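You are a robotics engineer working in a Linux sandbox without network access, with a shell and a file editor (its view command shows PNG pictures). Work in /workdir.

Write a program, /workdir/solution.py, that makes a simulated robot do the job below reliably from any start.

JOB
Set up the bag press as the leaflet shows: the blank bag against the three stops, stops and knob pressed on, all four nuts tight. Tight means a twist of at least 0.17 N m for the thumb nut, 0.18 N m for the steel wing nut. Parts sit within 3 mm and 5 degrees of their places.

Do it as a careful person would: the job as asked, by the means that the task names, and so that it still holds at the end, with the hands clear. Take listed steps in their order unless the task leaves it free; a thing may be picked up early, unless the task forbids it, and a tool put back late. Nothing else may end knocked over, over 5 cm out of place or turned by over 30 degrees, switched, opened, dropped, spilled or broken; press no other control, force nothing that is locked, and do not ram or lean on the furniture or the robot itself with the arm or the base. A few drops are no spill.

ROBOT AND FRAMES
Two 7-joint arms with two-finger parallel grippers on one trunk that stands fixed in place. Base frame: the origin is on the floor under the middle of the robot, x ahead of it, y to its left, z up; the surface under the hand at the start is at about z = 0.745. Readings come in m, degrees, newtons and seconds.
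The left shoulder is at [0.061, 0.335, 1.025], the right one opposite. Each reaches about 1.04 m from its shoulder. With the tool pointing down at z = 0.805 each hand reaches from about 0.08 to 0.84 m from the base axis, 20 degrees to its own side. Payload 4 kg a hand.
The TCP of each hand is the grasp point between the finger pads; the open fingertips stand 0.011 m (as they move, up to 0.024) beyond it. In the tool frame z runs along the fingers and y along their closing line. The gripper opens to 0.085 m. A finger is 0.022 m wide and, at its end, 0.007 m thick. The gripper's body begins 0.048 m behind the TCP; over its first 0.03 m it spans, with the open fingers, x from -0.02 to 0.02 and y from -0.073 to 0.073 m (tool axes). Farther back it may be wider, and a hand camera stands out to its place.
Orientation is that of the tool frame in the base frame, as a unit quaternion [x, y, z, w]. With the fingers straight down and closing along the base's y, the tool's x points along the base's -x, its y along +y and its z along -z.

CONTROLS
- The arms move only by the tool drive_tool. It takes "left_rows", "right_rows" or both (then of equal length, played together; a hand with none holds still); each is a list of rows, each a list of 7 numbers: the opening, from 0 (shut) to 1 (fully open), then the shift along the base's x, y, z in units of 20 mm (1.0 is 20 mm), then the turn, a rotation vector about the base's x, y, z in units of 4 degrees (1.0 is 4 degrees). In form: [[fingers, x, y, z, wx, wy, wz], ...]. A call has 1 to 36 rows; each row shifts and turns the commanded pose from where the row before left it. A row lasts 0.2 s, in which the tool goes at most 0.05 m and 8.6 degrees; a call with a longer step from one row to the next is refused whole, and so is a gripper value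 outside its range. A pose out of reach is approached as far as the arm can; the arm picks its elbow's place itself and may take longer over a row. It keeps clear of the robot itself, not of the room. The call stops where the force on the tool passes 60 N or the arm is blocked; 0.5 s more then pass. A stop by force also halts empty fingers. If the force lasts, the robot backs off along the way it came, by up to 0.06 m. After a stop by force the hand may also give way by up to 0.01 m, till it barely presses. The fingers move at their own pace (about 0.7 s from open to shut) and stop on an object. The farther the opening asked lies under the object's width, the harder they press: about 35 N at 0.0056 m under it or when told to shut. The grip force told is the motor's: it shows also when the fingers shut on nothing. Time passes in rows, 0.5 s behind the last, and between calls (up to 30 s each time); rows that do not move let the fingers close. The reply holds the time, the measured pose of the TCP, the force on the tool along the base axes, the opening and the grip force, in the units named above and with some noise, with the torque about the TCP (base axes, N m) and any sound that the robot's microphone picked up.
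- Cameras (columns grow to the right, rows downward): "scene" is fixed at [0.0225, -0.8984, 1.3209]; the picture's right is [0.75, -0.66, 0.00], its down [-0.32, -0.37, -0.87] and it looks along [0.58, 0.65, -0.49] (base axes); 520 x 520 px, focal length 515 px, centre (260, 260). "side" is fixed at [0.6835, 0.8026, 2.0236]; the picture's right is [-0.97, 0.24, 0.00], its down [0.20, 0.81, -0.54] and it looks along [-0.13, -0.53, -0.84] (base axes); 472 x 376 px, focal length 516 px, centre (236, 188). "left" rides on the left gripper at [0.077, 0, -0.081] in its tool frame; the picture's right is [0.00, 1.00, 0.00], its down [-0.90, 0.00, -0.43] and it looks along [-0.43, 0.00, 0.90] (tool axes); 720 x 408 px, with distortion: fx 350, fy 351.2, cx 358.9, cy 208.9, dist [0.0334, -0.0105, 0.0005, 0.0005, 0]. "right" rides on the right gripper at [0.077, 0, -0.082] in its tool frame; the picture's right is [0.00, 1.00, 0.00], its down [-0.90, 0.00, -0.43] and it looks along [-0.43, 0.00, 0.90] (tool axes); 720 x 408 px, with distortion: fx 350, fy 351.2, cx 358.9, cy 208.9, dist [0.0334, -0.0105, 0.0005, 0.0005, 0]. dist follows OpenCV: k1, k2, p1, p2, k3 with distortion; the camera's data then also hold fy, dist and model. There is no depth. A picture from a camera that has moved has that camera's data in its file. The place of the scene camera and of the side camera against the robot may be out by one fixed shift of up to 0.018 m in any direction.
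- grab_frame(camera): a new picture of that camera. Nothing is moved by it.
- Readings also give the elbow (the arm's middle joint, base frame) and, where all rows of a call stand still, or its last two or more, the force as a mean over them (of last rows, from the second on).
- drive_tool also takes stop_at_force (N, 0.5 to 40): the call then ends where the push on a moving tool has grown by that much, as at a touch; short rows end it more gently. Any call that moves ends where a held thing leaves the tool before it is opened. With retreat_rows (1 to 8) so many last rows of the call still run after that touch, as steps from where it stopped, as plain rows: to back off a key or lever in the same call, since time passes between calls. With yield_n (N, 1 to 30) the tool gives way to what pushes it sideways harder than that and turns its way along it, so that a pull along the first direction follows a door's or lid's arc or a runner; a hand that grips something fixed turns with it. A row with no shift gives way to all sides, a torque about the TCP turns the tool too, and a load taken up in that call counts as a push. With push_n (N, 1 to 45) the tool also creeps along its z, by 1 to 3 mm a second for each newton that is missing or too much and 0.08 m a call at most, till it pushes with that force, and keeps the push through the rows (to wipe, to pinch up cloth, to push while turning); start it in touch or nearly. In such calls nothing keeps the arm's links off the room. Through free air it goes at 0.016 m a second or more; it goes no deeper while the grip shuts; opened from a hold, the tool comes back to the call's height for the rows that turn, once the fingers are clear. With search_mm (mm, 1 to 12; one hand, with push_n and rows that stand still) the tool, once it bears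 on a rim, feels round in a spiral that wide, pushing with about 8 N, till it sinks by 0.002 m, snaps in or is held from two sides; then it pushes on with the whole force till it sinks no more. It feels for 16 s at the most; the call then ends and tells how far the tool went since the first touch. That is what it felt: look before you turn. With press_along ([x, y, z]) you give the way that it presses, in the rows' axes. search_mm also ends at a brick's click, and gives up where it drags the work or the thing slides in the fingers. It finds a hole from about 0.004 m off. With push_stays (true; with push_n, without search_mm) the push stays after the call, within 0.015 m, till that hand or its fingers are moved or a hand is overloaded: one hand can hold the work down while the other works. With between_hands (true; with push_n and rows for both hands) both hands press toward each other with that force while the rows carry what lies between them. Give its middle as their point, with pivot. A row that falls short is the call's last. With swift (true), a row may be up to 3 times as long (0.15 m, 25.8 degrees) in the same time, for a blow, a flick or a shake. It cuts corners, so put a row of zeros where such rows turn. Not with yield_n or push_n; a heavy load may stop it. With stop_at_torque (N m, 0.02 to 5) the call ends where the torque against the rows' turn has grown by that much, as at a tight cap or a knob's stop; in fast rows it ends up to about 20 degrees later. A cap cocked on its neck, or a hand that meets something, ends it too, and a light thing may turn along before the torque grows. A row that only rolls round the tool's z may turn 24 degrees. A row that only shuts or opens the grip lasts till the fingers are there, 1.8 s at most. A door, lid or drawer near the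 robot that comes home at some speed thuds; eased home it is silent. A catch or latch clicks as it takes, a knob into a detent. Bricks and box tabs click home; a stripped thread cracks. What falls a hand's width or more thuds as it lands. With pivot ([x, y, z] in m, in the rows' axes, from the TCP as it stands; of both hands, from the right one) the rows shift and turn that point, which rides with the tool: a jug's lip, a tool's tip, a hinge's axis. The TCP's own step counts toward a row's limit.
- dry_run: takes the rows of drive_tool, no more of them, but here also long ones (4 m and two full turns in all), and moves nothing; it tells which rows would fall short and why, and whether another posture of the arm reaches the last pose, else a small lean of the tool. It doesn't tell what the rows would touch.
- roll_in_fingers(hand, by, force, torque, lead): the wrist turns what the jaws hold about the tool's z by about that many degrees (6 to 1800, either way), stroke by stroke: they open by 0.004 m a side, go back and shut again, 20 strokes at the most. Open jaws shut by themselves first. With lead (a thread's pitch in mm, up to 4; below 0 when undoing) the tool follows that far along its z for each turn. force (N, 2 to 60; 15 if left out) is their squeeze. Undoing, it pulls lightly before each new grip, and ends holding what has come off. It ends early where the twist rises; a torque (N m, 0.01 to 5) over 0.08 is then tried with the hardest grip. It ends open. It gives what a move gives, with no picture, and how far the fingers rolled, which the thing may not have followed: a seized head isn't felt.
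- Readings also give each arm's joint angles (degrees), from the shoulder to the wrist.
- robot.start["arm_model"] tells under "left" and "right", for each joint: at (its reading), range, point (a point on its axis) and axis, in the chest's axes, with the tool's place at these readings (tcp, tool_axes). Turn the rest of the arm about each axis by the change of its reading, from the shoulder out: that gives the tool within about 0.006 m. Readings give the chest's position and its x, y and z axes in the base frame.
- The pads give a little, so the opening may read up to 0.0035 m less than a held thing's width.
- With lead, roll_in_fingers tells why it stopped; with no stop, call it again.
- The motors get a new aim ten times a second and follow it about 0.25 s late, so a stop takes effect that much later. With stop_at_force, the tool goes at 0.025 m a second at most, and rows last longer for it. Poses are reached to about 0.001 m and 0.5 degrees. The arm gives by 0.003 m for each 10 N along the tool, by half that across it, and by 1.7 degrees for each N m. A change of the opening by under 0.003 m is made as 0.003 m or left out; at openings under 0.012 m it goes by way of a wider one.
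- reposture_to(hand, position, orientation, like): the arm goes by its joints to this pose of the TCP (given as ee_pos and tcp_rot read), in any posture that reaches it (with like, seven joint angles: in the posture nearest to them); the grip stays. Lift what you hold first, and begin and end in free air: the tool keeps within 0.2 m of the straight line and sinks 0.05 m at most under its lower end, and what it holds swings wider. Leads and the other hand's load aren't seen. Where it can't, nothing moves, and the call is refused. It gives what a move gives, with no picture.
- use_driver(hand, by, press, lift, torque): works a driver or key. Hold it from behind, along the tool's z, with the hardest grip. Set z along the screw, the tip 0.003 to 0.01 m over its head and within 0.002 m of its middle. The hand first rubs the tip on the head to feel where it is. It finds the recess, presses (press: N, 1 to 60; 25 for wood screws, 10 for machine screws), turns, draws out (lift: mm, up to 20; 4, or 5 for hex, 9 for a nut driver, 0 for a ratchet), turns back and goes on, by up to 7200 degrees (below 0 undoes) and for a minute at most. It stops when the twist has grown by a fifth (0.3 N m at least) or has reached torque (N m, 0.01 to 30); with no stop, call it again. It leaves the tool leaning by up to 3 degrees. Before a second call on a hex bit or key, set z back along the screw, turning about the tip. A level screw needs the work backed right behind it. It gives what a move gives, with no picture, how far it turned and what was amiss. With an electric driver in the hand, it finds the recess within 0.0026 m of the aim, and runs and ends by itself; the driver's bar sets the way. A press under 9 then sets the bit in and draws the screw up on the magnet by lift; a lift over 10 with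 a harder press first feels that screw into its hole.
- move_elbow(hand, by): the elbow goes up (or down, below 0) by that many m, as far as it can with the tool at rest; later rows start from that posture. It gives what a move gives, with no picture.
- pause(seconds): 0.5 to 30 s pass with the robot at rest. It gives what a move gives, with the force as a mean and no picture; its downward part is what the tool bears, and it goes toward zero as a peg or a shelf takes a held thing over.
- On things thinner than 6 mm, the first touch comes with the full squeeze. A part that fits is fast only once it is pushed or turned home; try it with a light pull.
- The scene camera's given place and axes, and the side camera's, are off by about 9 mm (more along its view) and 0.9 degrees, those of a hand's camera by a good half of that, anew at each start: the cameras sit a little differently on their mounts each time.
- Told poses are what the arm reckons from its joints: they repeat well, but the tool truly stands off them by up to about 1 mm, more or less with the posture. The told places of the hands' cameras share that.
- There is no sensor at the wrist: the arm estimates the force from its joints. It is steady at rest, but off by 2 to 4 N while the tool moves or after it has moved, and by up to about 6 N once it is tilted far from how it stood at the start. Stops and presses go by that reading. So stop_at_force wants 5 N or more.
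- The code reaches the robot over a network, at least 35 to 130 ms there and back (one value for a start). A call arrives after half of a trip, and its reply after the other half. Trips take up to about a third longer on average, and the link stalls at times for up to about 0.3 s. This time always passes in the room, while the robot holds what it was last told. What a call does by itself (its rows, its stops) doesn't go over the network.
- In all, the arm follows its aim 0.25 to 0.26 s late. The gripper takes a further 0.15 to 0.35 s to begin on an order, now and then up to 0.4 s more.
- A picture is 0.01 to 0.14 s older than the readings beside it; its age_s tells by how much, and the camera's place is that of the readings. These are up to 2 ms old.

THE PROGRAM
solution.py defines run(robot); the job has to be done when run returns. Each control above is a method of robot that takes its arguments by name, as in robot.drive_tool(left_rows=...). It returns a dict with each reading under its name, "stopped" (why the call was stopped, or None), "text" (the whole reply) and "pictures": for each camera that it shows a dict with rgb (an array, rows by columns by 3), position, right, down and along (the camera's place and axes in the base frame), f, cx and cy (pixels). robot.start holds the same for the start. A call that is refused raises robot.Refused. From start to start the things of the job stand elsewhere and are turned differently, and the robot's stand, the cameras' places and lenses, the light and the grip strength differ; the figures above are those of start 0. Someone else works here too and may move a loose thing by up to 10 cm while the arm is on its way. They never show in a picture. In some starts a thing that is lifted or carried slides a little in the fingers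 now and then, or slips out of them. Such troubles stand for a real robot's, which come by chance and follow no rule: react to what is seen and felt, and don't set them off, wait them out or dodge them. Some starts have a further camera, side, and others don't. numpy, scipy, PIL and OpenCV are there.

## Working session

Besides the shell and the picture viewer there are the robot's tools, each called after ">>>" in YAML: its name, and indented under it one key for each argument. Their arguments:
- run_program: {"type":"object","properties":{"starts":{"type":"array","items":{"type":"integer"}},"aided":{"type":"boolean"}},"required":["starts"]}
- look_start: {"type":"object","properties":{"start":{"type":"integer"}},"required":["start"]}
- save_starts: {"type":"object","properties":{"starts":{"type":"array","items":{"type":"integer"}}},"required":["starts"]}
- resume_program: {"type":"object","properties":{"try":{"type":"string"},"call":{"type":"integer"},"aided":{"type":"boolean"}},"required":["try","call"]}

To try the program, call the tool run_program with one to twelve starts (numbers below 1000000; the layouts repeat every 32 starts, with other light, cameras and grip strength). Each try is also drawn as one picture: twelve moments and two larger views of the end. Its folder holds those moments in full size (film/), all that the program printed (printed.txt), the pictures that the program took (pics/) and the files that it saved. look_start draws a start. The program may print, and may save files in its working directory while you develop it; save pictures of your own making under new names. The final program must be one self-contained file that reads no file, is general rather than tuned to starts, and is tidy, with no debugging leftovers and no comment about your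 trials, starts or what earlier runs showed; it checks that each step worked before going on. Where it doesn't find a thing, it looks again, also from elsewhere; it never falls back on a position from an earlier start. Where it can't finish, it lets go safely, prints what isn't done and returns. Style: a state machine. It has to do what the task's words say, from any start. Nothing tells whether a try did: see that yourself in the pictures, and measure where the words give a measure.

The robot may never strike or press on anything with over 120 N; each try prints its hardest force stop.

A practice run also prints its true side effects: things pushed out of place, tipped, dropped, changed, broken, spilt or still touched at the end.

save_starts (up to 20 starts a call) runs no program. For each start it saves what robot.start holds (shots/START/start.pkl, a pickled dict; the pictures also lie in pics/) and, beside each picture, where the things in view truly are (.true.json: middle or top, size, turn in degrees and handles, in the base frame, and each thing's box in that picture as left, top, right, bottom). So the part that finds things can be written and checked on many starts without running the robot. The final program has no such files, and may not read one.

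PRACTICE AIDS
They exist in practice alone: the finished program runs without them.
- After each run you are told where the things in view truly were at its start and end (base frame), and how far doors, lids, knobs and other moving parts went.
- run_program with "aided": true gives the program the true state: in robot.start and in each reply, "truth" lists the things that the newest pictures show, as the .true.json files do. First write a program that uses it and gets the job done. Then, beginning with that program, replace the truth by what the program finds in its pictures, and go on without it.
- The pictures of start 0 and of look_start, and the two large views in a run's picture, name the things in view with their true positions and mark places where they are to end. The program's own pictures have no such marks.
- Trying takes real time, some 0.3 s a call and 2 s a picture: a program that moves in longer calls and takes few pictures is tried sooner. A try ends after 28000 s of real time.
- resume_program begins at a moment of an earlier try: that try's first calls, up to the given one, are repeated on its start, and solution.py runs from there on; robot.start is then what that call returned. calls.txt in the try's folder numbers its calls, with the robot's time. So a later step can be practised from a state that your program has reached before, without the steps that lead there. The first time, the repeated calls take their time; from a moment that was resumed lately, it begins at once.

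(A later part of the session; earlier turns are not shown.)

```bash
cd /workdir && sed -n 1,420p src/h_job.py
```

```text
# ---------------------------------------------------------------- the job

# Places to look at (mm, plate's frame), each with the yaw of the hand.
SURVEY = {"left": [(-330, -60, -90), (-330, 90, 0), (-330, -70, 0), (-330, 230, 90), (-350, 270, 0), (-330, -40, 90),
                   (-110, 30, 45), (-60, 230, 150)],
          "right": [(360, -80, -90), (380, 200, -90), (380, 210, 0), (380, 30, 0), (380, -120, 0), (360, -50, 90),
                    (20, 0, -45), (150, 230, -150)]}
SEARCH_SPOTS = [(100, -160), (300, -130), (470, -130), (470, 60), (300, 60), (470, 260), (300, 260), (100, 60)]
SEARCH_YAWS = [-45, 45, 110]
PINS_OF = {PLATE: PLATE_PINS, BAR: BAR_PINS, SCREEN: SCREEN_PINS}
BAG_CONTACTS = np.array([(-145, 2.5, 0), (-141.5, -57.5, 0), (102.5, -57.5, 0)]) * MM
# Pushes on the bag: the contacts that each closes, its way, its spot on the opposite edge, and how far past the goal it aims (mm).
BAG_PUSHES = [([0], -X, (145, 0, 0), 2.5), ([0], -X, (145, -20, 0), 2.5), ([0], -X, (145, 20, 0), 1), ([1, 2], -Y, (-20, 57.5, 0), 2.5),
              ([1], -Y, (-137, 57.5, 0), 2.5), ([2], -Y, (99, 57.5, 0), 2.5), ([2], -Y, (135, 57.5, 0), 0)]
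# Ways into a snug place: the corner that leads (mm), then the stations as pitch, roll, and the shift outward, forward and up (mm).
LEAD_INS = {BAR: ((105, 0), [(0, 4.5, -3.5, 0, 26), (0, 4.5, -3.5, 0, 15), (0, 4.5, 2, 0, 15), (0, 0, 2, 0, 15), (0, 0, 0, 0, 14)]),
            SQUEEGEE: ((56, 0), [(0, 5, -3.5, 0, 23), (0, 5, -3.5, 0, 13), (0, 5, 2, 0, 13), (0, 0, 2, 0, 13), (0, 0, 0, 0, 12)]),
            SCREEN: ((100, 95), [(4.5, 0, 0, -3, 22), (4.5, 0, 0, -3, 12), (4.5, 0, 0, 1, 12), (0, 0, 0, 1, 12), (0, 3, -3.5, 1, 12),
                                 (0, 3, -3.5, 1, 4), (0, 3, 2.5, 1, 4), (0, 0, 2.5, 1, 4), (0, 0, 0, 1, 3)])}
THREAD_PITCH = 1 * MM
MOST_TROUBLES, MOST_ROUNDS, MOST_NUDGES = 8, 14, 12


class Trouble(Exception):
    """Something did not go as planned."""


class Step:
    """One part to be fitted: its place on its base, and how far above that place it first meets the base (mm).

    A part that has to be pressed or screwed home stays perched above its place till then.
    """

    def __init__(self, kind, base, spot, entry, perch=0.0, yaw=0.0):
        self.kind, self.base, self.spot = kind, base, placed(*np.multiply(spot, MM), yaw)
        self.entry, self.perch = entry * MM, perch * MM
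        self.troubles = self.rounds = self.stagings = self.searches = self.nudges = 0

    def covers(self, points, margin):
        """Which of these points of the base lie under the part in its place, or within the margin round it."""
        points, corners = self.spot.inv(points)[..., :2], self.kind.shape.corners[:, :2]
        return ((points > corners.min(0) - margin) & (points < corners.max(0) + margin)).all(-1)

    def pins(self):
        """The shape of the base's pins at the part's place, or None."""
        pins = [pin for pin in PINS_OF[self.base] if self.covers(pin.mean(0) * MM, 0.018)]
        return Shape(pins, step=0.7) if pins and self.kind is not BAG else None


def leaflet_steps():
    return ([Step(STOP, PLATE, (*xy, 0), 9, 3) for xy in STOP_PINS]
            + [Step(REST, PLATE, (*xy, 0), 14) for xy in REST_PLACES]
            + [Step(BLOCK, PLATE, (*xy, 0), 40) for xy in HINGE_STUDS]
            + [Step(BAR, PLATE, (0, 95, 0), 21)]
            + [Step(KEEPER, PLATE, (*xy, 21), 19) for xy in HINGE_STUDS]
            + [Step(THUMB_NUT, PLATE, (*xy, 30), 10, 6.5) for xy in HINGE_STUDS]
            + [Step(BAG, PLATE, (19.5, -1.2, 0), 18), Step(SCREEN, BAR, (0, -95.3, 3), 19)]
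            + [Step(JAW, BAR, (*xy, 23), 21) for xy in BAR_STUDS]
            + [Step(WING_NUT, BAR, (*xy, 31.3), 12.7, 7, 90) for xy in BAR_STUDS]
            + [Step(KNOB, SCREEN, (0, -85, 20), 9, 3), Step(SQUEEGEE, PLATE, (0, SLOT_Y, 0), 18)])


class Job:
    """The state machine.  A state is a method that returns the next state, or raises Trouble."""

    def __init__(self, robot):
        self.robot, self.world, self.steps = robot, World(), leaflet_steps()
        self.arms = [Arm(robot, side) for side in ("left", "right")]
        self.arm = self.thing = self.obstacle = self.transfer = self.target = self.lost = None
        self.holding = self.plate_in_doubt = False

    def run(self, state):
        while state:
            try:
                state = state()
            except (Trouble, self.robot.Refused) as trouble:
                print(f"{self.step.kind.name}: {trouble}")
                self.step.troubles += 1
                state = None if state == self.give_up else self.recover if self.step.troubles < MOST_TROUBLES else self.give_up

    @property
    def step(self):
        return self.steps[0]

    @property
    def goal(self):
        return self.world.one(self.step.base).pose @ self.step.spot

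    @property
    def snapped(self):
        """Whether a snap was heard since the part was picked up."""
        return any("snap" in arm.news for arm in self.arms)

    def favouring(self, arm, by):
        return {other: by * (other is not arm) for other in self.arms}

    def nearest_arm(self, place):
        return min(self.arms, key=lambda arm: np.linalg.norm(arm.shoulder - place))

    # ------------------------------------------------------------ moving and looking

    def use(self, arm):
        """Makes this the working arm, with the other one out of its way."""
        if self.arm not in (None, arm):
            self.park()
        self.arm = arm

    def park(self):
        self.go(Pose(self.arm.shoulder + 0.29 * X + 0.21 * self.arm.outward + 0.03 * Z, DOWN))

    def go(self, pose, opening=None):
        """Takes the hand, and what it holds, through free air to the pose."""
        arm, load = self.arm, self.thing if self.holding else None
        if opening is not None:
            arm.asked_opening = opening
        for attempt in range(3):
            bent_backward = arm.joints[5] < 0 and not load and not attempt
            way = None if bent_backward else route(self.world, arm, pose, load)
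            if way and arm.move(*way, pace=0.028 if load else 0.045) and distance(arm.aim, arm.pose) < 6 * MM:
                arm.trim()
                arm.raise_elbow()
                return
            log("go failed", bool(way), arm.reply["stopped"], pose.p - arm.pose.p, arm.joints)  #DEV
            arm.take_pose_as_aim()
            self.check_hold()
            arm.raise_elbow()
            if attempt or not way:
                retreat = Pose(arm.shoulder + (0.36, 0, 0.09), tool_rotation(arm.yaw))
                arm.move(*route(self.world, arm, retreat, load) or [arm.aim.raised(0.05)])
                arm.unwind()
        arm.missed.append(pose)
        raise Trouble("the arm found no way")

    def descend(self, above, below, force, pace):
        """Goes straight down from one pose to the other; tells whether it met nothing on the way."""
        return self.arm.move(above, below, pace=pace, stop_at_force=force)

    def check_hold(self):
        if self.holding and (self.arm.opening < self.transfer.width - 5 * MM or "left the tool" in self.arm.news):
            held = self.arm.pose @ self.thing.in_hand
            lowest = held(self.thing.shape.corners)[:, 2].min()
            self.thing.pose = held.raised(self.world.ground(held.p[None], self.thing)[0] - lowest)
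            self.thing.rating, self.holding = 0.0, False
            raise Trouble("it slipped out of the fingers")

    def look_at(self, place, span, yaw=None, *but, along=Z):
        """Two views of the place, from a little apart."""
        arm, pose = self.arm, viewpoint(self.world, self.arm, place, span, yaw, *but, along=along)
        if not pose:
            raise Trouble("there is no view of it")
        self.go(pose, FULL_OPENING)
        views = [arm.look()]
        others = [pose.shifted(side * 0.05 * pose.R[:, 1]) for side in (1, -1)]
        other = min(others, key=lambda it: arm.strain(it.p, it.R) - 99 * self.world.clearance(hand_boxes(FULL_OPENING), it))
        self.go(other if arm.strain(other.p, other.R) < np.inf else pose.raised(0.03))
        return views + [arm.look()]

    def tour(self, arm, spots, span):
        """Pictures of these spots; those that the arm cannot get to see are left out."""
        pictures = []
        for x, y, yaw in spots:
            target = self.world.plate.pose((x * MM, y * MM, 0.06 if abs(yaw) == 150 else -PLATE_THICKNESS))
            pose = viewpoint(self.world, arm, target, span, yaw, *self.world.riders(self.world.plate))
            if pose:
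                self.use(arm)
                self.go(pose, FULL_OPENING)
                pictures.append(arm.picture())
        return pictures

    def sight_base(self, views):
        """Puts the step's base where these views show it; that cancels the errors of the arm and its camera."""
        base, pins = self.world.one(self.step.base), self.step.pins
        views = self.world.dress(views, base, *self.world.all(PINS))
        pose = slid_onto_edges(views, [base.shape, pins] if pins else [base.shape], base.pose, 8 * MM)
        if pins:
            pose, score = centred_on_pins(views, pins, pose)
        else:
            pose = fit(views, base.shape, pose, (1.5, 1.5, 0.02, 0.01, 0.01, 0.1), (3, 2, 2))
            score = edge_score(views, base.shape, pose)
        log("base", ((pose @ self.step.spot).p - self.goal.p) / MM, score)  #DEV
        show("base", views[0], (pins or base.shape, pose))  #DEV
        if score < 0.4 - 0.04 * self.step.troubles:
            self.plate_in_doubt = True
            raise Trouble(f"the {base.kind.name} is not where it was seen")
        self.plate_in_doubt |= distance(pose, base.pose) > 4 * MM
        motion = pose @ base.pose.inv
        self.world.shift(base, motion)
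        return motion

    def sight_in_place(self, views):
        """Tells whether these views show the part at the step's place or perched over it; if so, its pose is set."""
        thing, step = self.thing, self.step
        views = self.world.dress(views, thing)
        starts = [slid_onto_edges(views, [thing.shape], self.goal @ placed(z=rise, yaw=yaw), 4 * MM)
                  for rise in {0, step.perch} for yaw in (range(0, 180, 10) if step.kind is WING_NUT else [0])]
        fits = [fit(views, thing.shape, start, (2, 2, 2, 1.5, 1.5, 5), (6, 4, 3, 2, 2)) for start in starts]
        seen = best(Thing(thing.kind, pose, edge_score(views, thing.shape, pose)) for pose in fits)
        log("in place", (seen.place - self.goal(thing.shape.centre)) / MM, rotation_vector(seen.pose.R @ self.goal.R.T), seen.rating, colour_score(views, thing.kind, seen.pose))  #DEV
        show("check", views[0], (thing.shape, seen.pose))  #DEV
        if seen.rating < 0.5 or not self.at_place(seen):
            return False
        thing.pose = seen.pose
        return True

    # ------------------------------------------------------------ states: finding things

    def find_plate(self):
        """Looks from where the hands start and from their easy postures, and then from both sides of the bench's middle."""
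        views = [arm.view(self.robot.start["pictures"][arm.side]) for arm in self.arms]
        for ahead in (0, 0.44, 0.52):
            for arm in self.arms:
                arm.move(Pose(arm.shoulder + (ahead, 0, 0.09), tool_rotation(heading(arm.outward)))) if ahead else arm.unwind()
                views.append(arm.look())
            for view in views:
                view.grey = colour_cast(view.smooth[view.open_area > 0][::50])
            self.world.spot_plate(views)
            if self.world.plate:
                return self.survey
        return self.give_up

    def survey(self):
        """Tours the bench with both cameras, calibrates them on those pictures, and finds all the things."""
        world, views = self.world, []
        for arm in self.arms:
            pictures = self.tour(arm, SURVEY[arm.side], 0.28)
            if not calibrate(arm, pictures):
                raise Trouble(f"the {arm.side} camera does not make out its fingers")
            bench = world.plate.pose(np.random.default_rng(0).uniform((0.26, -0.18, -0.018), (0.46, 0.37, -0.018), (300, 3)) * (-arm.outward[1], 1, 1))
            own = [arm.view(picture) for picture in pictures]
            arm.grey = colour_cast(np.vstack([view.sample(view.project(bench)[None])[0][view.sees(bench)] for view in own]))
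            views += [arm.view(picture) for picture in pictures]
        world.spot_fixtures(views)
        world.spot_loose_things(views, LOOSE_KINDS)
        log_world(world)  #DEV
        return self.choose

    def choose(self):
        """Picks the part for the leaflet's next step."""
        world = self.world
        if not self.steps:
            return self.finish
        if self.plate_in_doubt:
            return self.track_plate
        if self.lost:
            return self.search_nearby
        if world.open_hunches():
            return self.follow_hunch
        if not world.loose(self.step.kind):
            return self.search
        self.step.rounds += 1
        self.thing = min(world.loose(self.step.kind), key=lambda thing: (
            not self.at_place(thing), thing.rating > 0, not self.in_the_way(thing), thing.troubles, thing is not self.thing,
            thing.pose.tilt + 50 * np.linalg.norm(thing.place - self.goal.p)))
        if self.obstacle in world.things:
            self.thing = self.obstacle
        elif not self.in_the_way(self.thing):
            self.thing = next(filter(self.in_the_way, world.loose(*SMALL_KINDS)), self.thing)
        return self.inspect if self.step.rounds <= MOST_ROUNDS else self.give_up

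    def in_the_way(self, thing):
        """Whether the thing lies at, under or next to the step's place."""
        return self.step.covers((self.world.one(self.step.base).pose.inv @ thing.pose)(thing.shape.points), 8 * MM).any()

    def at_place(self, thing):
        """Whether the thing sits at the step's place, or perches over it."""
        if thing.kind is not self.step.kind:
            return False
        apart = thing.place - self.goal(thing.shape.centre)
        if thing.kind is BAG:
            return thing.pose.tilt < 20 and np.linalg.norm(apart) < 0.06
        pose = min((thing.pose @ same for same in thing.kind.same), key=lambda it: distance(it, self.goal))
        square = (np.linalg.norm(rotation_vector(pose.R @ self.goal.R.T)) < 5 and np.linalg.norm(apart[:2]) < 4.5 * MM
                  and np.ptp((pose(thing.shape.corners) - self.goal(thing.shape.corners))[:, 2]) < 5 * MM)
        on_its_pin = thing.pose.tilt < 9 and np.linalg.norm(apart[:2]) < 8 * MM
        return -3 * MM < apart[2] < self.step.perch + 3 * MM and (on_its_pin if self.step.perch else square)

    def follow_hunch(self):
        """Takes a close look at the likeliest of the patches that were unclear from afar."""
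        _, kinds, place = hunch = max(self.world.open_hunches(), key=lambda hunch: hunch[0])
        self.world.hunches = [other for other in self.world.hunches if other is not hunch]
        if viewpoint(self.world, self.nearest_arm(place), place, 0.17):
            self.use(self.nearest_arm(place))
            seen = self.world.spot_at(self.look_at(place, 0.17), kinds, place, SURE - 0.04 * self.step.searches)
            log("hunch", place, seen and (seen.kind.name, seen.rating))  #DEV
        return self.choose

    def look_for(self, kind, tours, near=None):
        views = [arm.view(picture) for arm, spots in tours.items() for picture in self.tour(arm, spots, 0.26)]
        self.world.hunches = []
        for all_ways in (False, True) if near is None else (True, False):
            self.world.spot_loose_things(views, [kind], all_ways, near)
        log_world(self.world)  #DEV
        return self.choose

    def search_nearby(self):
        """Looks for a lost part round where it was last."""
        thing, self.lost = self.lost, None
        x, y, _ = self.world.plate.pose.inv(thing.place) / MM
        spots = [(x, y - 50, 0), (x, y + 50, 0), (x - 50, y, 90), (x + 50, y, -90)]
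        return self.look_for(thing.kind, {self.nearest_arm(thing.place): spots}, thing.place)

    def search(self):
        """Looks for the missing part over the whole bench, from new sides each time."""
        if self.step.searches == len(SEARCH_YAWS):
            return self.give_up
        yaw = SEARCH_YAWS[self.step.searches]
        self.step.searches += 1
        return self.look_for(self.step.kind, {arm: [(x * -arm.outward[1], y, yaw * arm.outward[1]) for x, y in SEARCH_SPOTS] for arm in self.arms})

    def next_transfer(self, arms):
        world, thing, step, goal = self.world, self.thing, self.step, self.goal
        if step.kind is BAG:
            goal = goal @ Pose((3 * MM, -51.5 * MM, 59 * MM), turn(X, 90))
        if thing.kind is not step.kind or thing is self.obstacle:
            transfer = plan_moving_aside(world, arms, thing)
        elif thing.kind is WING_NUT and abs(thing.pose.R[2, 1]) > 0.92:
            transfer = plan_righting(world, arms, thing)
        else:
            transfer = plan_transfer(world, arms, thing, goal, step.entry, 3 + step.stagings)
        return transfer or plan_rough_transfer(world, arms, thing)

    def inspect(self):
        """Takes a close look at the part, with the hand that is to pick it up."""
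        thing, yaw = self.thing, None
        transfer = None if self.at_place(thing) else self.next_transfer(self.favouring(self.arm, 0.3))
        if transfer and thing.kind in SMALL_KINDS:
            yaw = yaw_and_lean((transfer.start @ transfer.take).R)[0]
        self.use(transfer.arm if transfer else self.nearest_arm(thing.place))
        views = self.look_at(thing.place, 0.15 + thing.shape.radius, yaw, thing, along=thing.telling_line)
        if thing.kind is self.step.kind and self.in_the_way(thing) and self.sight_in_place(views):
            return self.fasten
        place, line = thing.place, thing.telling_line
        there = self.world.spot_again(views, thing)
        log("inspect", thing.kind.name, there and ((thing.place - place) / MM, thing.pose.p, thing.pose.yaw, thing.pose.tilt, thing.rating))  #DEV
        show("inspect", views[0], (thing.shape, thing.pose))  #DEV
        if not there:
            self.lost = thing
            raise Trouble("it is not where it was seen")
        if self.at_place(thing):
            return self.fasten
        return self.plan if np.linalg.norm(thing.place - place) < 0.03 and abs(thing.telling_line @ line) > 0.8 else self.choose

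    def plan(self):
        """Plans the part's next transfer; if no hand gets at it, its nearest neighbour is to be moved first."""
        thing = self.thing
        self.transfer = self.next_transfer(self.favouring(self.arm, 2))
        if not self.transfer:
            self.obstacle = self.world.nearest_obstacle(thing)
            raise Trouble(f"no hand can take the {thing.kind.name}")
        log_transfer(self.transfer)  #DEV
        self.use(self.transfer.arm)
        return self.sight_bar if thing.kind is SCREEN and self.transfer.final else self.grasp

    def sight_bar(self):
        """The screen will hide the bar from the hand that carries it, so that hand looks at the bar first."""
        transfer, bar = self.transfer, self.world.one(BAR)
        views = self.look_at(bar.place, 0.2, yaw_and_lean((transfer.goal @ transfer.hold).R)[0])
        transfer.goal = self.sight_base(views) @ transfer.goal
        return self.grasp

    # ------------------------------------------------------------ states: moving a part

    def grasp(self):
        """Makes sure from just above, if the part shows from there, that it has not been moved; takes it and lifts it."""
        arm, thing, transfer = self.arm, self.thing, self.transfer
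        tool = transfer.start @ transfer.take
        back = way_out(tool)
        self.go(tool.shifted(0.035 * back), transfer.first_opening)
        views = self.world.dress([arm.look()], thing)
        seen = fit(views, thing.shape, transfer.start, (2, 2, 0.02, 0.02, 0.02, 1), (6, 4, 3, 2))
        log("pregrasp", (seen(thing.shape.centre) - thing.place) / MM, rotation_vector(seen.R @ transfer.start.R.T), edge_support(views, thing.shape, seen), edge_score(views, thing.shape, seen))  #DEV
        show("pregrasp", views[0], (thing.shape, seen))  #DEV
        if thing.kind is not BAG and edge_support(views, thing.shape, seen)[1] > 20:
            if edge_score(views, thing.shape, seen) < 0.35:
                raise Trouble("it has been moved")
            tool = seen @ transfer.take
        if not (arm.move(tool.shifted(0.03 * back)) and arm.move(tool, pace=0.005, stop_at_force=12)):
            raise Trouble("the fingers met something on their way down")
        arm.set_opening(0 if transfer.rough else max(0, transfer.width - 8 * MM))
        log("gripped", arm.opening, transfer.width, (arm.pose.inv @ tool).p / MM)  #DEV
        if transfer.rough:
            transfer.width = max(arm.opening, 8 * MM)
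        if not transfer.width - 4.5 * MM < arm.opening < max(transfer.width + 2.5 * MM, transfer.first_opening - 7.5 * MM):
            raise Trouble("the fingers did not shut on it")
        thing.in_hand = Pose((arm.pose.inv @ tool).p * (1, 0, 1)) @ transfer.hold.inv
        self.holding = True
        for any_arm in self.arms:
            any_arm.news = ""
        arm.move(arm.aim.raised(0.045), pace=0.012)
        self.check_hold()
        return self.carry

    def sight_held(self, view):
        """Finds how the part sits in the fingers: as it was taken, unless the picture clearly shows that it slid."""
        thing = self.thing
        expected, axes = view.hand @ thing.in_hand, view.hand.R
        pose = fit([view], thing.shape, expected, (1, 0.05, 0.02, 0.02, 0.1, 0.02), (5, 3, 2, 2), axes)
        starts = [expected.turned(turn(axes[:, 1], angle), view.hand.p).shifted(-drop * Z) for angle in (-8, 0, 8) for drop in (0, 4 * MM)]
        slid = max((fit([view], thing.shape, start, (5, 0.05, 5, 0.05, 10, 0.05), (10, 6, 4, 3, 2, 2), axes) for start in starts),
                   key=lambda it: edge_score([view], thing.shape, it))
        scores = [edge_score([view], thing.shape, it) for it in (pose, slid)]
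        log("held", *[(axes.T @ (it(thing.shape.centre) - expected(thing.shape.centre)) / MM, axes.T @ rotation_vector(it.R @ expected.R.T)) for it in (pose, slid)], scores)  #DEV
        clearly = scores[1] > scores[0] + 0.1 + 0.2 * ramp(distance(slid, pose), 4 * MM, 1.5 * MM)
        thing.in_hand = view.hand.inv @ (slid if clearly else pose)
        show("held", view, (thing.shape, view.hand @ thing.in_hand))  #DEV
        if max(scores) < 0.25 or clearly and np.linalg.norm(rotation_vector(slid.R @ expected.R.T)) > 9:
            raise Trouble("it has twisted in the fingers")

    def carry(self):
        """Brings the part near its target, and looks at both."""
        arm, thing, transfer, step = self.arm, self.thing, self.transfer, self.step
        self.target = transfer.goal
        above = (self.target @ thing.in_hand.inv).raised(0.018 + step.entry * transfer.final)
        blind = thing.kind in (BAG, SCREEN) or not transfer.final
        base = self.world.one(step.base)
        self.go(above if blind else hover_pose(self.world, arm, thing, above, base.pose((step.pins or base.shape).points)))
        self.check_hold()
```

```bash
cd /workdir && sed -n 420,727p src/h_job.py
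```

```text
        self.check_hold()
        if thing.kind is BAG:
            return self.lay_bag
        view = arm.look()
        if not transfer.rough:
            self.sight_held(view)
        if not transfer.final:
            step.stagings += 1
            return self.set_down
        thing.pose = view.hand @ thing.in_hand
        if not blind:
            self.target = self.sight_base([view]) @ self.target
        return self.seat

    def set_down(self):
        """Lowers the part onto the mat, for a new grip or for the other hand."""
        tool = self.target @ self.thing.in_hand.inv
        self.go(tool.raised(0.015))
        self.check_hold()
        self.arm.move(tool.raised(-0.5 * MM), pace=0.004, stop_at_force=10)
        log("set down", (self.arm.pose.p - tool.p) / MM, self.arm.reply["stopped"])  #DEV
        self.release()
        self.obstacle = None
        return self.choose

    def seat(self):
        """Lowers the part onto its pins or into its place; where it bears on a rim, it feels for the way in."""
        arm, step, tool = self.arm, self.step, self.target @ self.thing.in_hand.inv
        above = tool.raised(step.entry + 0.01)
        self.go(above)
        self.check_hold()
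        arm.move(above)
        if step.kind in LEAD_INS:
            tool = self.lead_in(tool, *LEAD_INS[step.kind])
        for attempt in range(5):
            height = arm.pose.p[2] - tool.p[2]
            if attempt == 0 or height > step.entry + 3 * MM:
                arm.move(tool.raised(-0.006), pace=0.0025, stop_at_force=7)
            else:
                arm.feel_down(12)
            log("seat", (arm.pose.p - tool.p) / MM, rotation_vector(arm.pose.R @ tool.R.T), arm.force, (arm.reply["stopped"] or "")[:50])  #DEV
            self.check_hold()
            on_its_pins = attempt > 1 and step.entry - 6 * MM > height
            if arm.pose.p[2] - tool.p[2] < step.perch + (6.5 if on_its_pins else 1.5) * MM:
                self.release()
                return self.fasten
            if np.linalg.norm((arm.pose.p - tool.p)[:2]) > 8 * MM:
                break
        raise Trouble("it does not go down")

    def lead_in(self, tool, corner, stations):
        """Dips one edge in, slides it against its wall and levels the part; returns the pose for seating it."""
        across, away = self.target.R[:, 0], self.target.R[:, 1]
        side = 1 if self.target.inv(tool.p)[0] > 0 else -1
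        pivot, height = self.target(np.r_[corner, 0] * (side, 1, 0) * MM), 0
        for pitch, roll, outward, forward, up in stations:
            leaning = tool.turned(turn(across, -pitch) @ turn(away, side * roll), pivot)
            pose = leaning.shifted((side * outward * across + forward * away + up * Z) * MM)
            if up > height - 2:
                self.arm.move(pose, pace=0.002, swing=1.2)
            elif not self.arm.move(pose, pace=0.003, stop_at_force=8):
                raise Trouble("it meets something on its way in")
            log("lead", (self.arm.pose.p - pose.p) / MM, self.arm.force)  #DEV
            height = up
        return pose.raised(-height * MM)

    def release(self):
        arm = self.arm
        self.thing.pose, self.holding = arm.pose @ self.thing.in_hand, False
        arm.set_opening(self.transfer.last_opening)
        if not arm.move(arm.aim.shifted(0.04 * way_out(arm.aim)), pace=0.015):
            arm.take_pose_as_aim()

    def lay_bag(self):
        """Stands the bag just behind the front stops, and lowers it onto its back with the far finger.

        The bag buckles under less than a force stop feels, so it goes down in short steps till the hand lags.
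        """
        arm, bag = self.arm, self.thing
        tool, foot, top = self.target @ bag.in_hand.inv, *self.target(np.outer((-57.5, 57.5), Y) * MM)
        across = self.goal.R[:, 0]
        for rise in np.arange(18, -1, -2) * MM:
            arm.move(tool.raised(rise), pace=0.006)
            log("lower", rise / MM, (arm.pose.p - arm.aim.p) / MM, arm.force)  #DEV
            if arm.pose.p[2] - arm.aim.p[2] > 2 * MM:
                rise = arm.pose.p[2] - tool.p[2] + MM
                break
        arm.move(tool.raised(rise), tool.raised(rise).turned(turn(across, -10), foot), pace=0.006, swing=3)
        self.holding = False
        arm.set_opening(0.022)
        along = (tool.p - top) @ across * across
        arc = [Pose(foot + turn(across, -angle) @ (top - foot) + along - 0.011 * self.goal.R[:, 1] - (fingertip(0.022) - 0.014) * tool.R[:, 2], tool.R)
               for angle in range(20, 61, 5)]
        arm.move(*arc, pace=0.008, swing=3)
        arm.move(arm.aim.shifted(0.02 * self.goal.R[:, 1]), arm.aim.shifted(0.025 * self.goal.R[:, 1] + 0.04 * Z), pace=0.006)
        bag.pose = self.goal.shifted(3 * MM * across)
        return self.align_bag

    # ------------------------------------------------------------ states: making a part fast

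    def fasten(self):
        return {STOP: self.press, KNOB: self.press, THUMB_NUT: self.screw_thumb_nut, WING_NUT: self.screw_wing_nut,
                BAG: self.align_bag}.get(self.step.kind, self.check)

    def press(self):
        """Presses the part home with the shut fingertips, listening for its snap."""
        thing = self.thing
        top = np.r_[thing.pose.p[:2], self.goal(thing.shape.corners)[:, 2].max()]
        stance = fingertip_stance(self.world, self.favouring(self.arm, 1), top, thing)
        if not stance:
            raise Trouble("no hand can press it")
        arm, pose = stance
        self.use(arm)
        self.go(pose.raised(0.015), 0)
        self.descend(pose.raised(0.014), pose.raised(-0.045), 40, 0.003)
        left = abs(arm.pose.p[2] - pose.p[2])
        if not self.snapped and left < self.step.perch + MM:
            arm.move(pose.raised(-0.037), pace=0.003)
        log("pressed", (arm.pose.p - pose.p) / MM, arm.force, self.snapped)  #DEV
        arm.move(pose.raised(0.03))
        if left > (self.step.perch + MM if self.snapped else 1.2 * MM * (self.step.troubles > 1)):
            raise Trouble("it is not home")
        thing.pose = Pose(np.r_[thing.pose.p[:2], self.goal.p[2]], self.goal.R)
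        return self.check

    def begin_strokes(self, height, opening, carried):
        """Strokes round the nut as it will sit in the end, and how far above that it is now; they may shift the plate."""
        nut, self.plate_in_doubt = self.thing, True
        rise = np.clip(nut.pose.p[2] - self.goal.p[2], 0, self.step.perch)
        nut.pose = placed(*nut.pose.p[:2], self.goal.p[2], nut.pose.yaw)
        strokes = plan_strokes(self.world, self.favouring(self.arm, 0.5), nut, height, opening, carried)
        if not strokes:
            raise Trouble("no hand can turn it")
        log("strokes", strokes.arm.side, strokes.lean, strokes.first, strokes.last, rise / MM)  #DEV
        self.use(strokes.arm)
        return strokes, rise

    def straddle(self, strokes, yaw, rise, opening):
        """Brings the open fingers down round the nut."""
        self.go(strokes.at(yaw, 0.034), opening)
        if not self.descend(strokes.at(yaw, 0.032), strokes.at(yaw, rise), 12, 0.005):
            raise Trouble("the fingers met something on their way down")

    def screw_thumb_nut(self):
        """Turns the nut with the hardest grip, stroke by stroke, till it stands and its corners force the fingers apart."""
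        strokes, rise = self.begin_strokes(6.5 * MM, 0.034, True)
        arm, first, last = self.arm, strokes.first, strokes.last
        self.straddle(strokes, first, rise, 0.034)
        while rise > -6 * THREAD_PITCH:
            arm.set_opening(0.015)
            if abs(arm.opening - 0.023) > 3 * MM:
                raise Trouble("the fingers did not shut on it")
            openings = []
            for start, end in itertools.pairwise([first, *np.linspace(last, last + 44, 5 if rise < MM else 1)[::-1]]):
                strokes.sweep(start, end, max(rise, 0))
                openings.append(arm.opening)
            log("stroke", rise / MM, (arm.pose.p - arm.aim.p) / MM, arm.force, np.round(np.array(openings) / MM, 1))  #DEV
            arm.set_opening(0.034)
            if (openings - np.minimum.accumulate(openings)).max() > 0.6 * MM:
                arm.move(arm.aim.raised(0.04), pace=0.015)
                return self.next_step
            rise -= (first - last) / 360 * THREAD_PITCH
            strokes.sweep(last, first, max(rise, 0))
        raise Trouble("it does not get tight")

    def screw_wing_nut(self):
        """Drives the wings round between the nearly shut fingers, half a turn a time, till the twist rises twice running."""
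        strokes, rise = self.begin_strokes(8 * MM, 0.047, False)
        arm, wings, last, tight = self.arm, self.thing.pose.yaw, strokes.last + 15, 0

        def entry():
            return strokes.first - (strokes.first - wings) % 180

        yaw = entry()
        self.straddle(strokes, yaw, rise, 0.03)
        while rise > -5 * THREAD_PITCH:
            arm.set_opening(0.02)
            if arm.opening > 0.026:
                raise Trouble("the wings lie across the fingers")
            through = strokes.sweep(yaw, last, max(rise, 0), rise < 2.3 * MM, stop_at_torque=0.4)
            log("stroke", rise / MM, yaw, arm.yaw, (arm.pose.p - arm.aim.p) / MM, arm.force, arm.torque, (arm.reply["stopped"] or "")[:60])  #DEV
            for _ in range(0 if through else 5):
                if arm.torque[2] < 0.42:
                    arm.move(strokes.at(arm.yaw - 3, max(rise, 0)))
                    log("   on", arm.torque[2], arm.opening)  #DEV
            rise -= max(yaw - arm.yaw - 35, 0) / 360 * THREAD_PITCH
            wings, twist = arm.yaw + 35, arm.let_go(0.047)
            log("   twist", twist)  #DEV
            tight = tight + 1 if twist > 0.26 else 0
            if tight == 2:
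                arm.move(arm.aim.raised(0.04), pace=0.015)
                self.thing.pose = placed(*self.thing.pose.p, wings)
                return self.next_step
            strokes.sweep(arm.yaw, entry(), max(rise, 0))
            yaw = entry()
        raise Trouble("it does not get tight")

    def align_bag(self):
        """Measures the gaps between the bag and the three stops."""
        world, bag = self.world, self.thing
        views = self.look_at(self.goal.p, 0.3, 0, bag)
        world.track_stops(views)
        views = world.dress(views, bag)
        guesses = [placed(*bag.pose.p[:2], PLATE_LEVEL, bag.pose.yaw)] + [self.goal @ placed(yaw=yaw) for yaw in range(-9, 10, 3)]
        starts = [slid_onto_edges(views, [bag.shape], pose, 0.022) for pose in guesses]
        seen = best(sighting(views, BAG, fit(views, bag.shape, start, (4, 4, 0.05, 0.02, 0.02, 4), (8, 5, 3, 2, 2))) for start in starts)
        log("bag", (self.goal.inv @ seen.pose).p / MM, (self.goal.inv @ seen.pose).yaw, seen.rating)  #DEV
        show("bag", views[0], (bag.shape, seen.pose), (THREE_STOPS_SHAPE, world.plate.pose))  #DEV
        if seen.rating < SURE:
            raise Trouble("it does not lie flat on the plate")
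        bag.pose = seen.pose
        return self.nudge_bag if self.bag_gaps().max() > (0.3 + 0.15 * self.step.nudges) * MM else self.next_step

    def bag_gaps(self):
        """How far the bag stands off the left stop and off the two front stops."""
        moved = (self.goal.inv @ self.thing.pose)(BAG_CONTACTS) - BAG_CONTACTS
        return moved[(0, 1, 2), (0, 1, 1)]

    def nudge_bag(self):
        """Closes the widest gap that a hand gets at: the shut fingertips push the bag's opposite edge, till it bears lightly."""
        bag, gaps, pad = self.thing, self.bag_gaps(), 6.65 * MM
        self.step.nudges += 1
        for contacts, inward, spot, past in sorted(BAG_PUSHES, key=lambda push: -gaps[push[0]].sum()):
            edge = np.multiply(spot, MM)
            start = bag.pose(edge - (pad + 2 * MM) * inward)
            reach = self.goal.R @ inward * ((edge - self.goal.inv(start)) @ inward - pad + past * MM)
            stance = gaps[contacts].max() > 0 and fingertip_stance(self.world, self.favouring(self.arm, 2), start, bag, reach=reach)
            if stance and self.step.nudges < MOST_NUDGES:
                arm, pose = stance
                self.use(arm)
                self.go(pose.raised(0.015), 0)
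                arm.move(pose.raised(0.014), pose.raised(-2 * MM), pace=0.004)
                pose = pose.raised(arm.pose.p[2] - pose.p[2] - 0.7 * MM)
                arm.move(pose, pose.shifted(reach), pace=0.002)
                log("nudged", spot, reach / MM, (arm.pose.p - arm.aim.p) / MM, (pose.p[2] - stance[1].p[2]) / MM, arm.force)  #DEV
                arm.move(pose.shifted(reach - 2 * MM * unit(reach)), pose.raised(0.045), pace=0.01)
                return self.align_bag
        raise Trouble("it does not come to lie against the stops")

    # ------------------------------------------------------------ states: checking, recovering, ending

    def check(self):
        """Looks whether the part sits at its place."""
        thing = self.thing
        if not self.sight_in_place(self.look_at(thing.place, 0.15 + thing.shape.radius, None, thing)):
            self.plate_in_doubt = True
            raise Trouble("it does not sit at its place")
        return self.next_step

    def next_step(self):
        thing, goal = self.thing, self.goal
        self.plate_in_doubt |= np.linalg.norm((thing.pose.p - goal.p)[:2]) > 3 * MM
        thing.pose = placed(*goal.p, thing.pose.yaw if thing.kind is WING_NUT else goal.yaw)
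        thing.base, self.obstacle = self.world.one(self.step.base), None
        done = self.steps.pop(0)
        return self.recheck_bag if done.kind is SQUEEGEE or done.kind is SCREEN and done.troubles else self.choose

    def recheck_bag(self):
        """Takes up the bag's step again: the bag lies loose, and the work above it may have shifted it."""
        self.steps.insert(0, next(step for step in leaflet_steps() if step.kind is BAG))
        self.thing = self.world.one(BAG)
        self.thing.base = None
        return self.align_bag

    def track_plate(self):
        """Looks whether the plate has been shifted."""
        self.plate_in_doubt = False
        self.world.track_plate(self.look_at(self.world.plate.pose.p, 0.36, None, *self.world.all(BAG, SCREEN)))
        return self.choose

    def recover(self):
        """Frees the hand, setting down what it holds, so that the step can begin anew."""
        arm, thing = self.arm, self.thing
        if not self.world.all(PINS):
            return self.survey if self.world.plate else self.find_plate
        if thing:
            thing.troubles += 1
        self.plate_in_doubt |= self.step.troubles % 3 == 2
        arm.take_pose_as_aim()
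        if self.holding:
            arm.move(arm.aim.raised(0.05), pace=0.015)
            self.check_hold()
            self.target = plan_putting_aside(self.world, arm, thing)
            if self.target:
                return self.set_down
            return self.give_up
        if self.world.clearance(hand_boxes(arm.opening), arm.pose) < 0.01:
            arm.set_opening(min(arm.opening + 2 * PLAY, FULL_OPENING))
            arm.move(arm.aim.raised(0.04), pace=0.015)
        return self.choose

    def give_up(self):
        """Lets go of what is held where it touches down, and tells what is not done."""
        print("Not done:", ", ".join(step.kind.name for step in self.steps))
        if self.holding:
            self.arm.move(self.arm.aim.raised(MAT_LEVEL - self.arm.aim.p[2]), pace=0.005, stop_at_force=8)
            self.release()
        if self.arm:
            self.park()

    def finish(self):
        self.park()
        print("The bag press is set up.")


def run(robot):
    job = Job(robot)
    job.run(job.find_plate)
```

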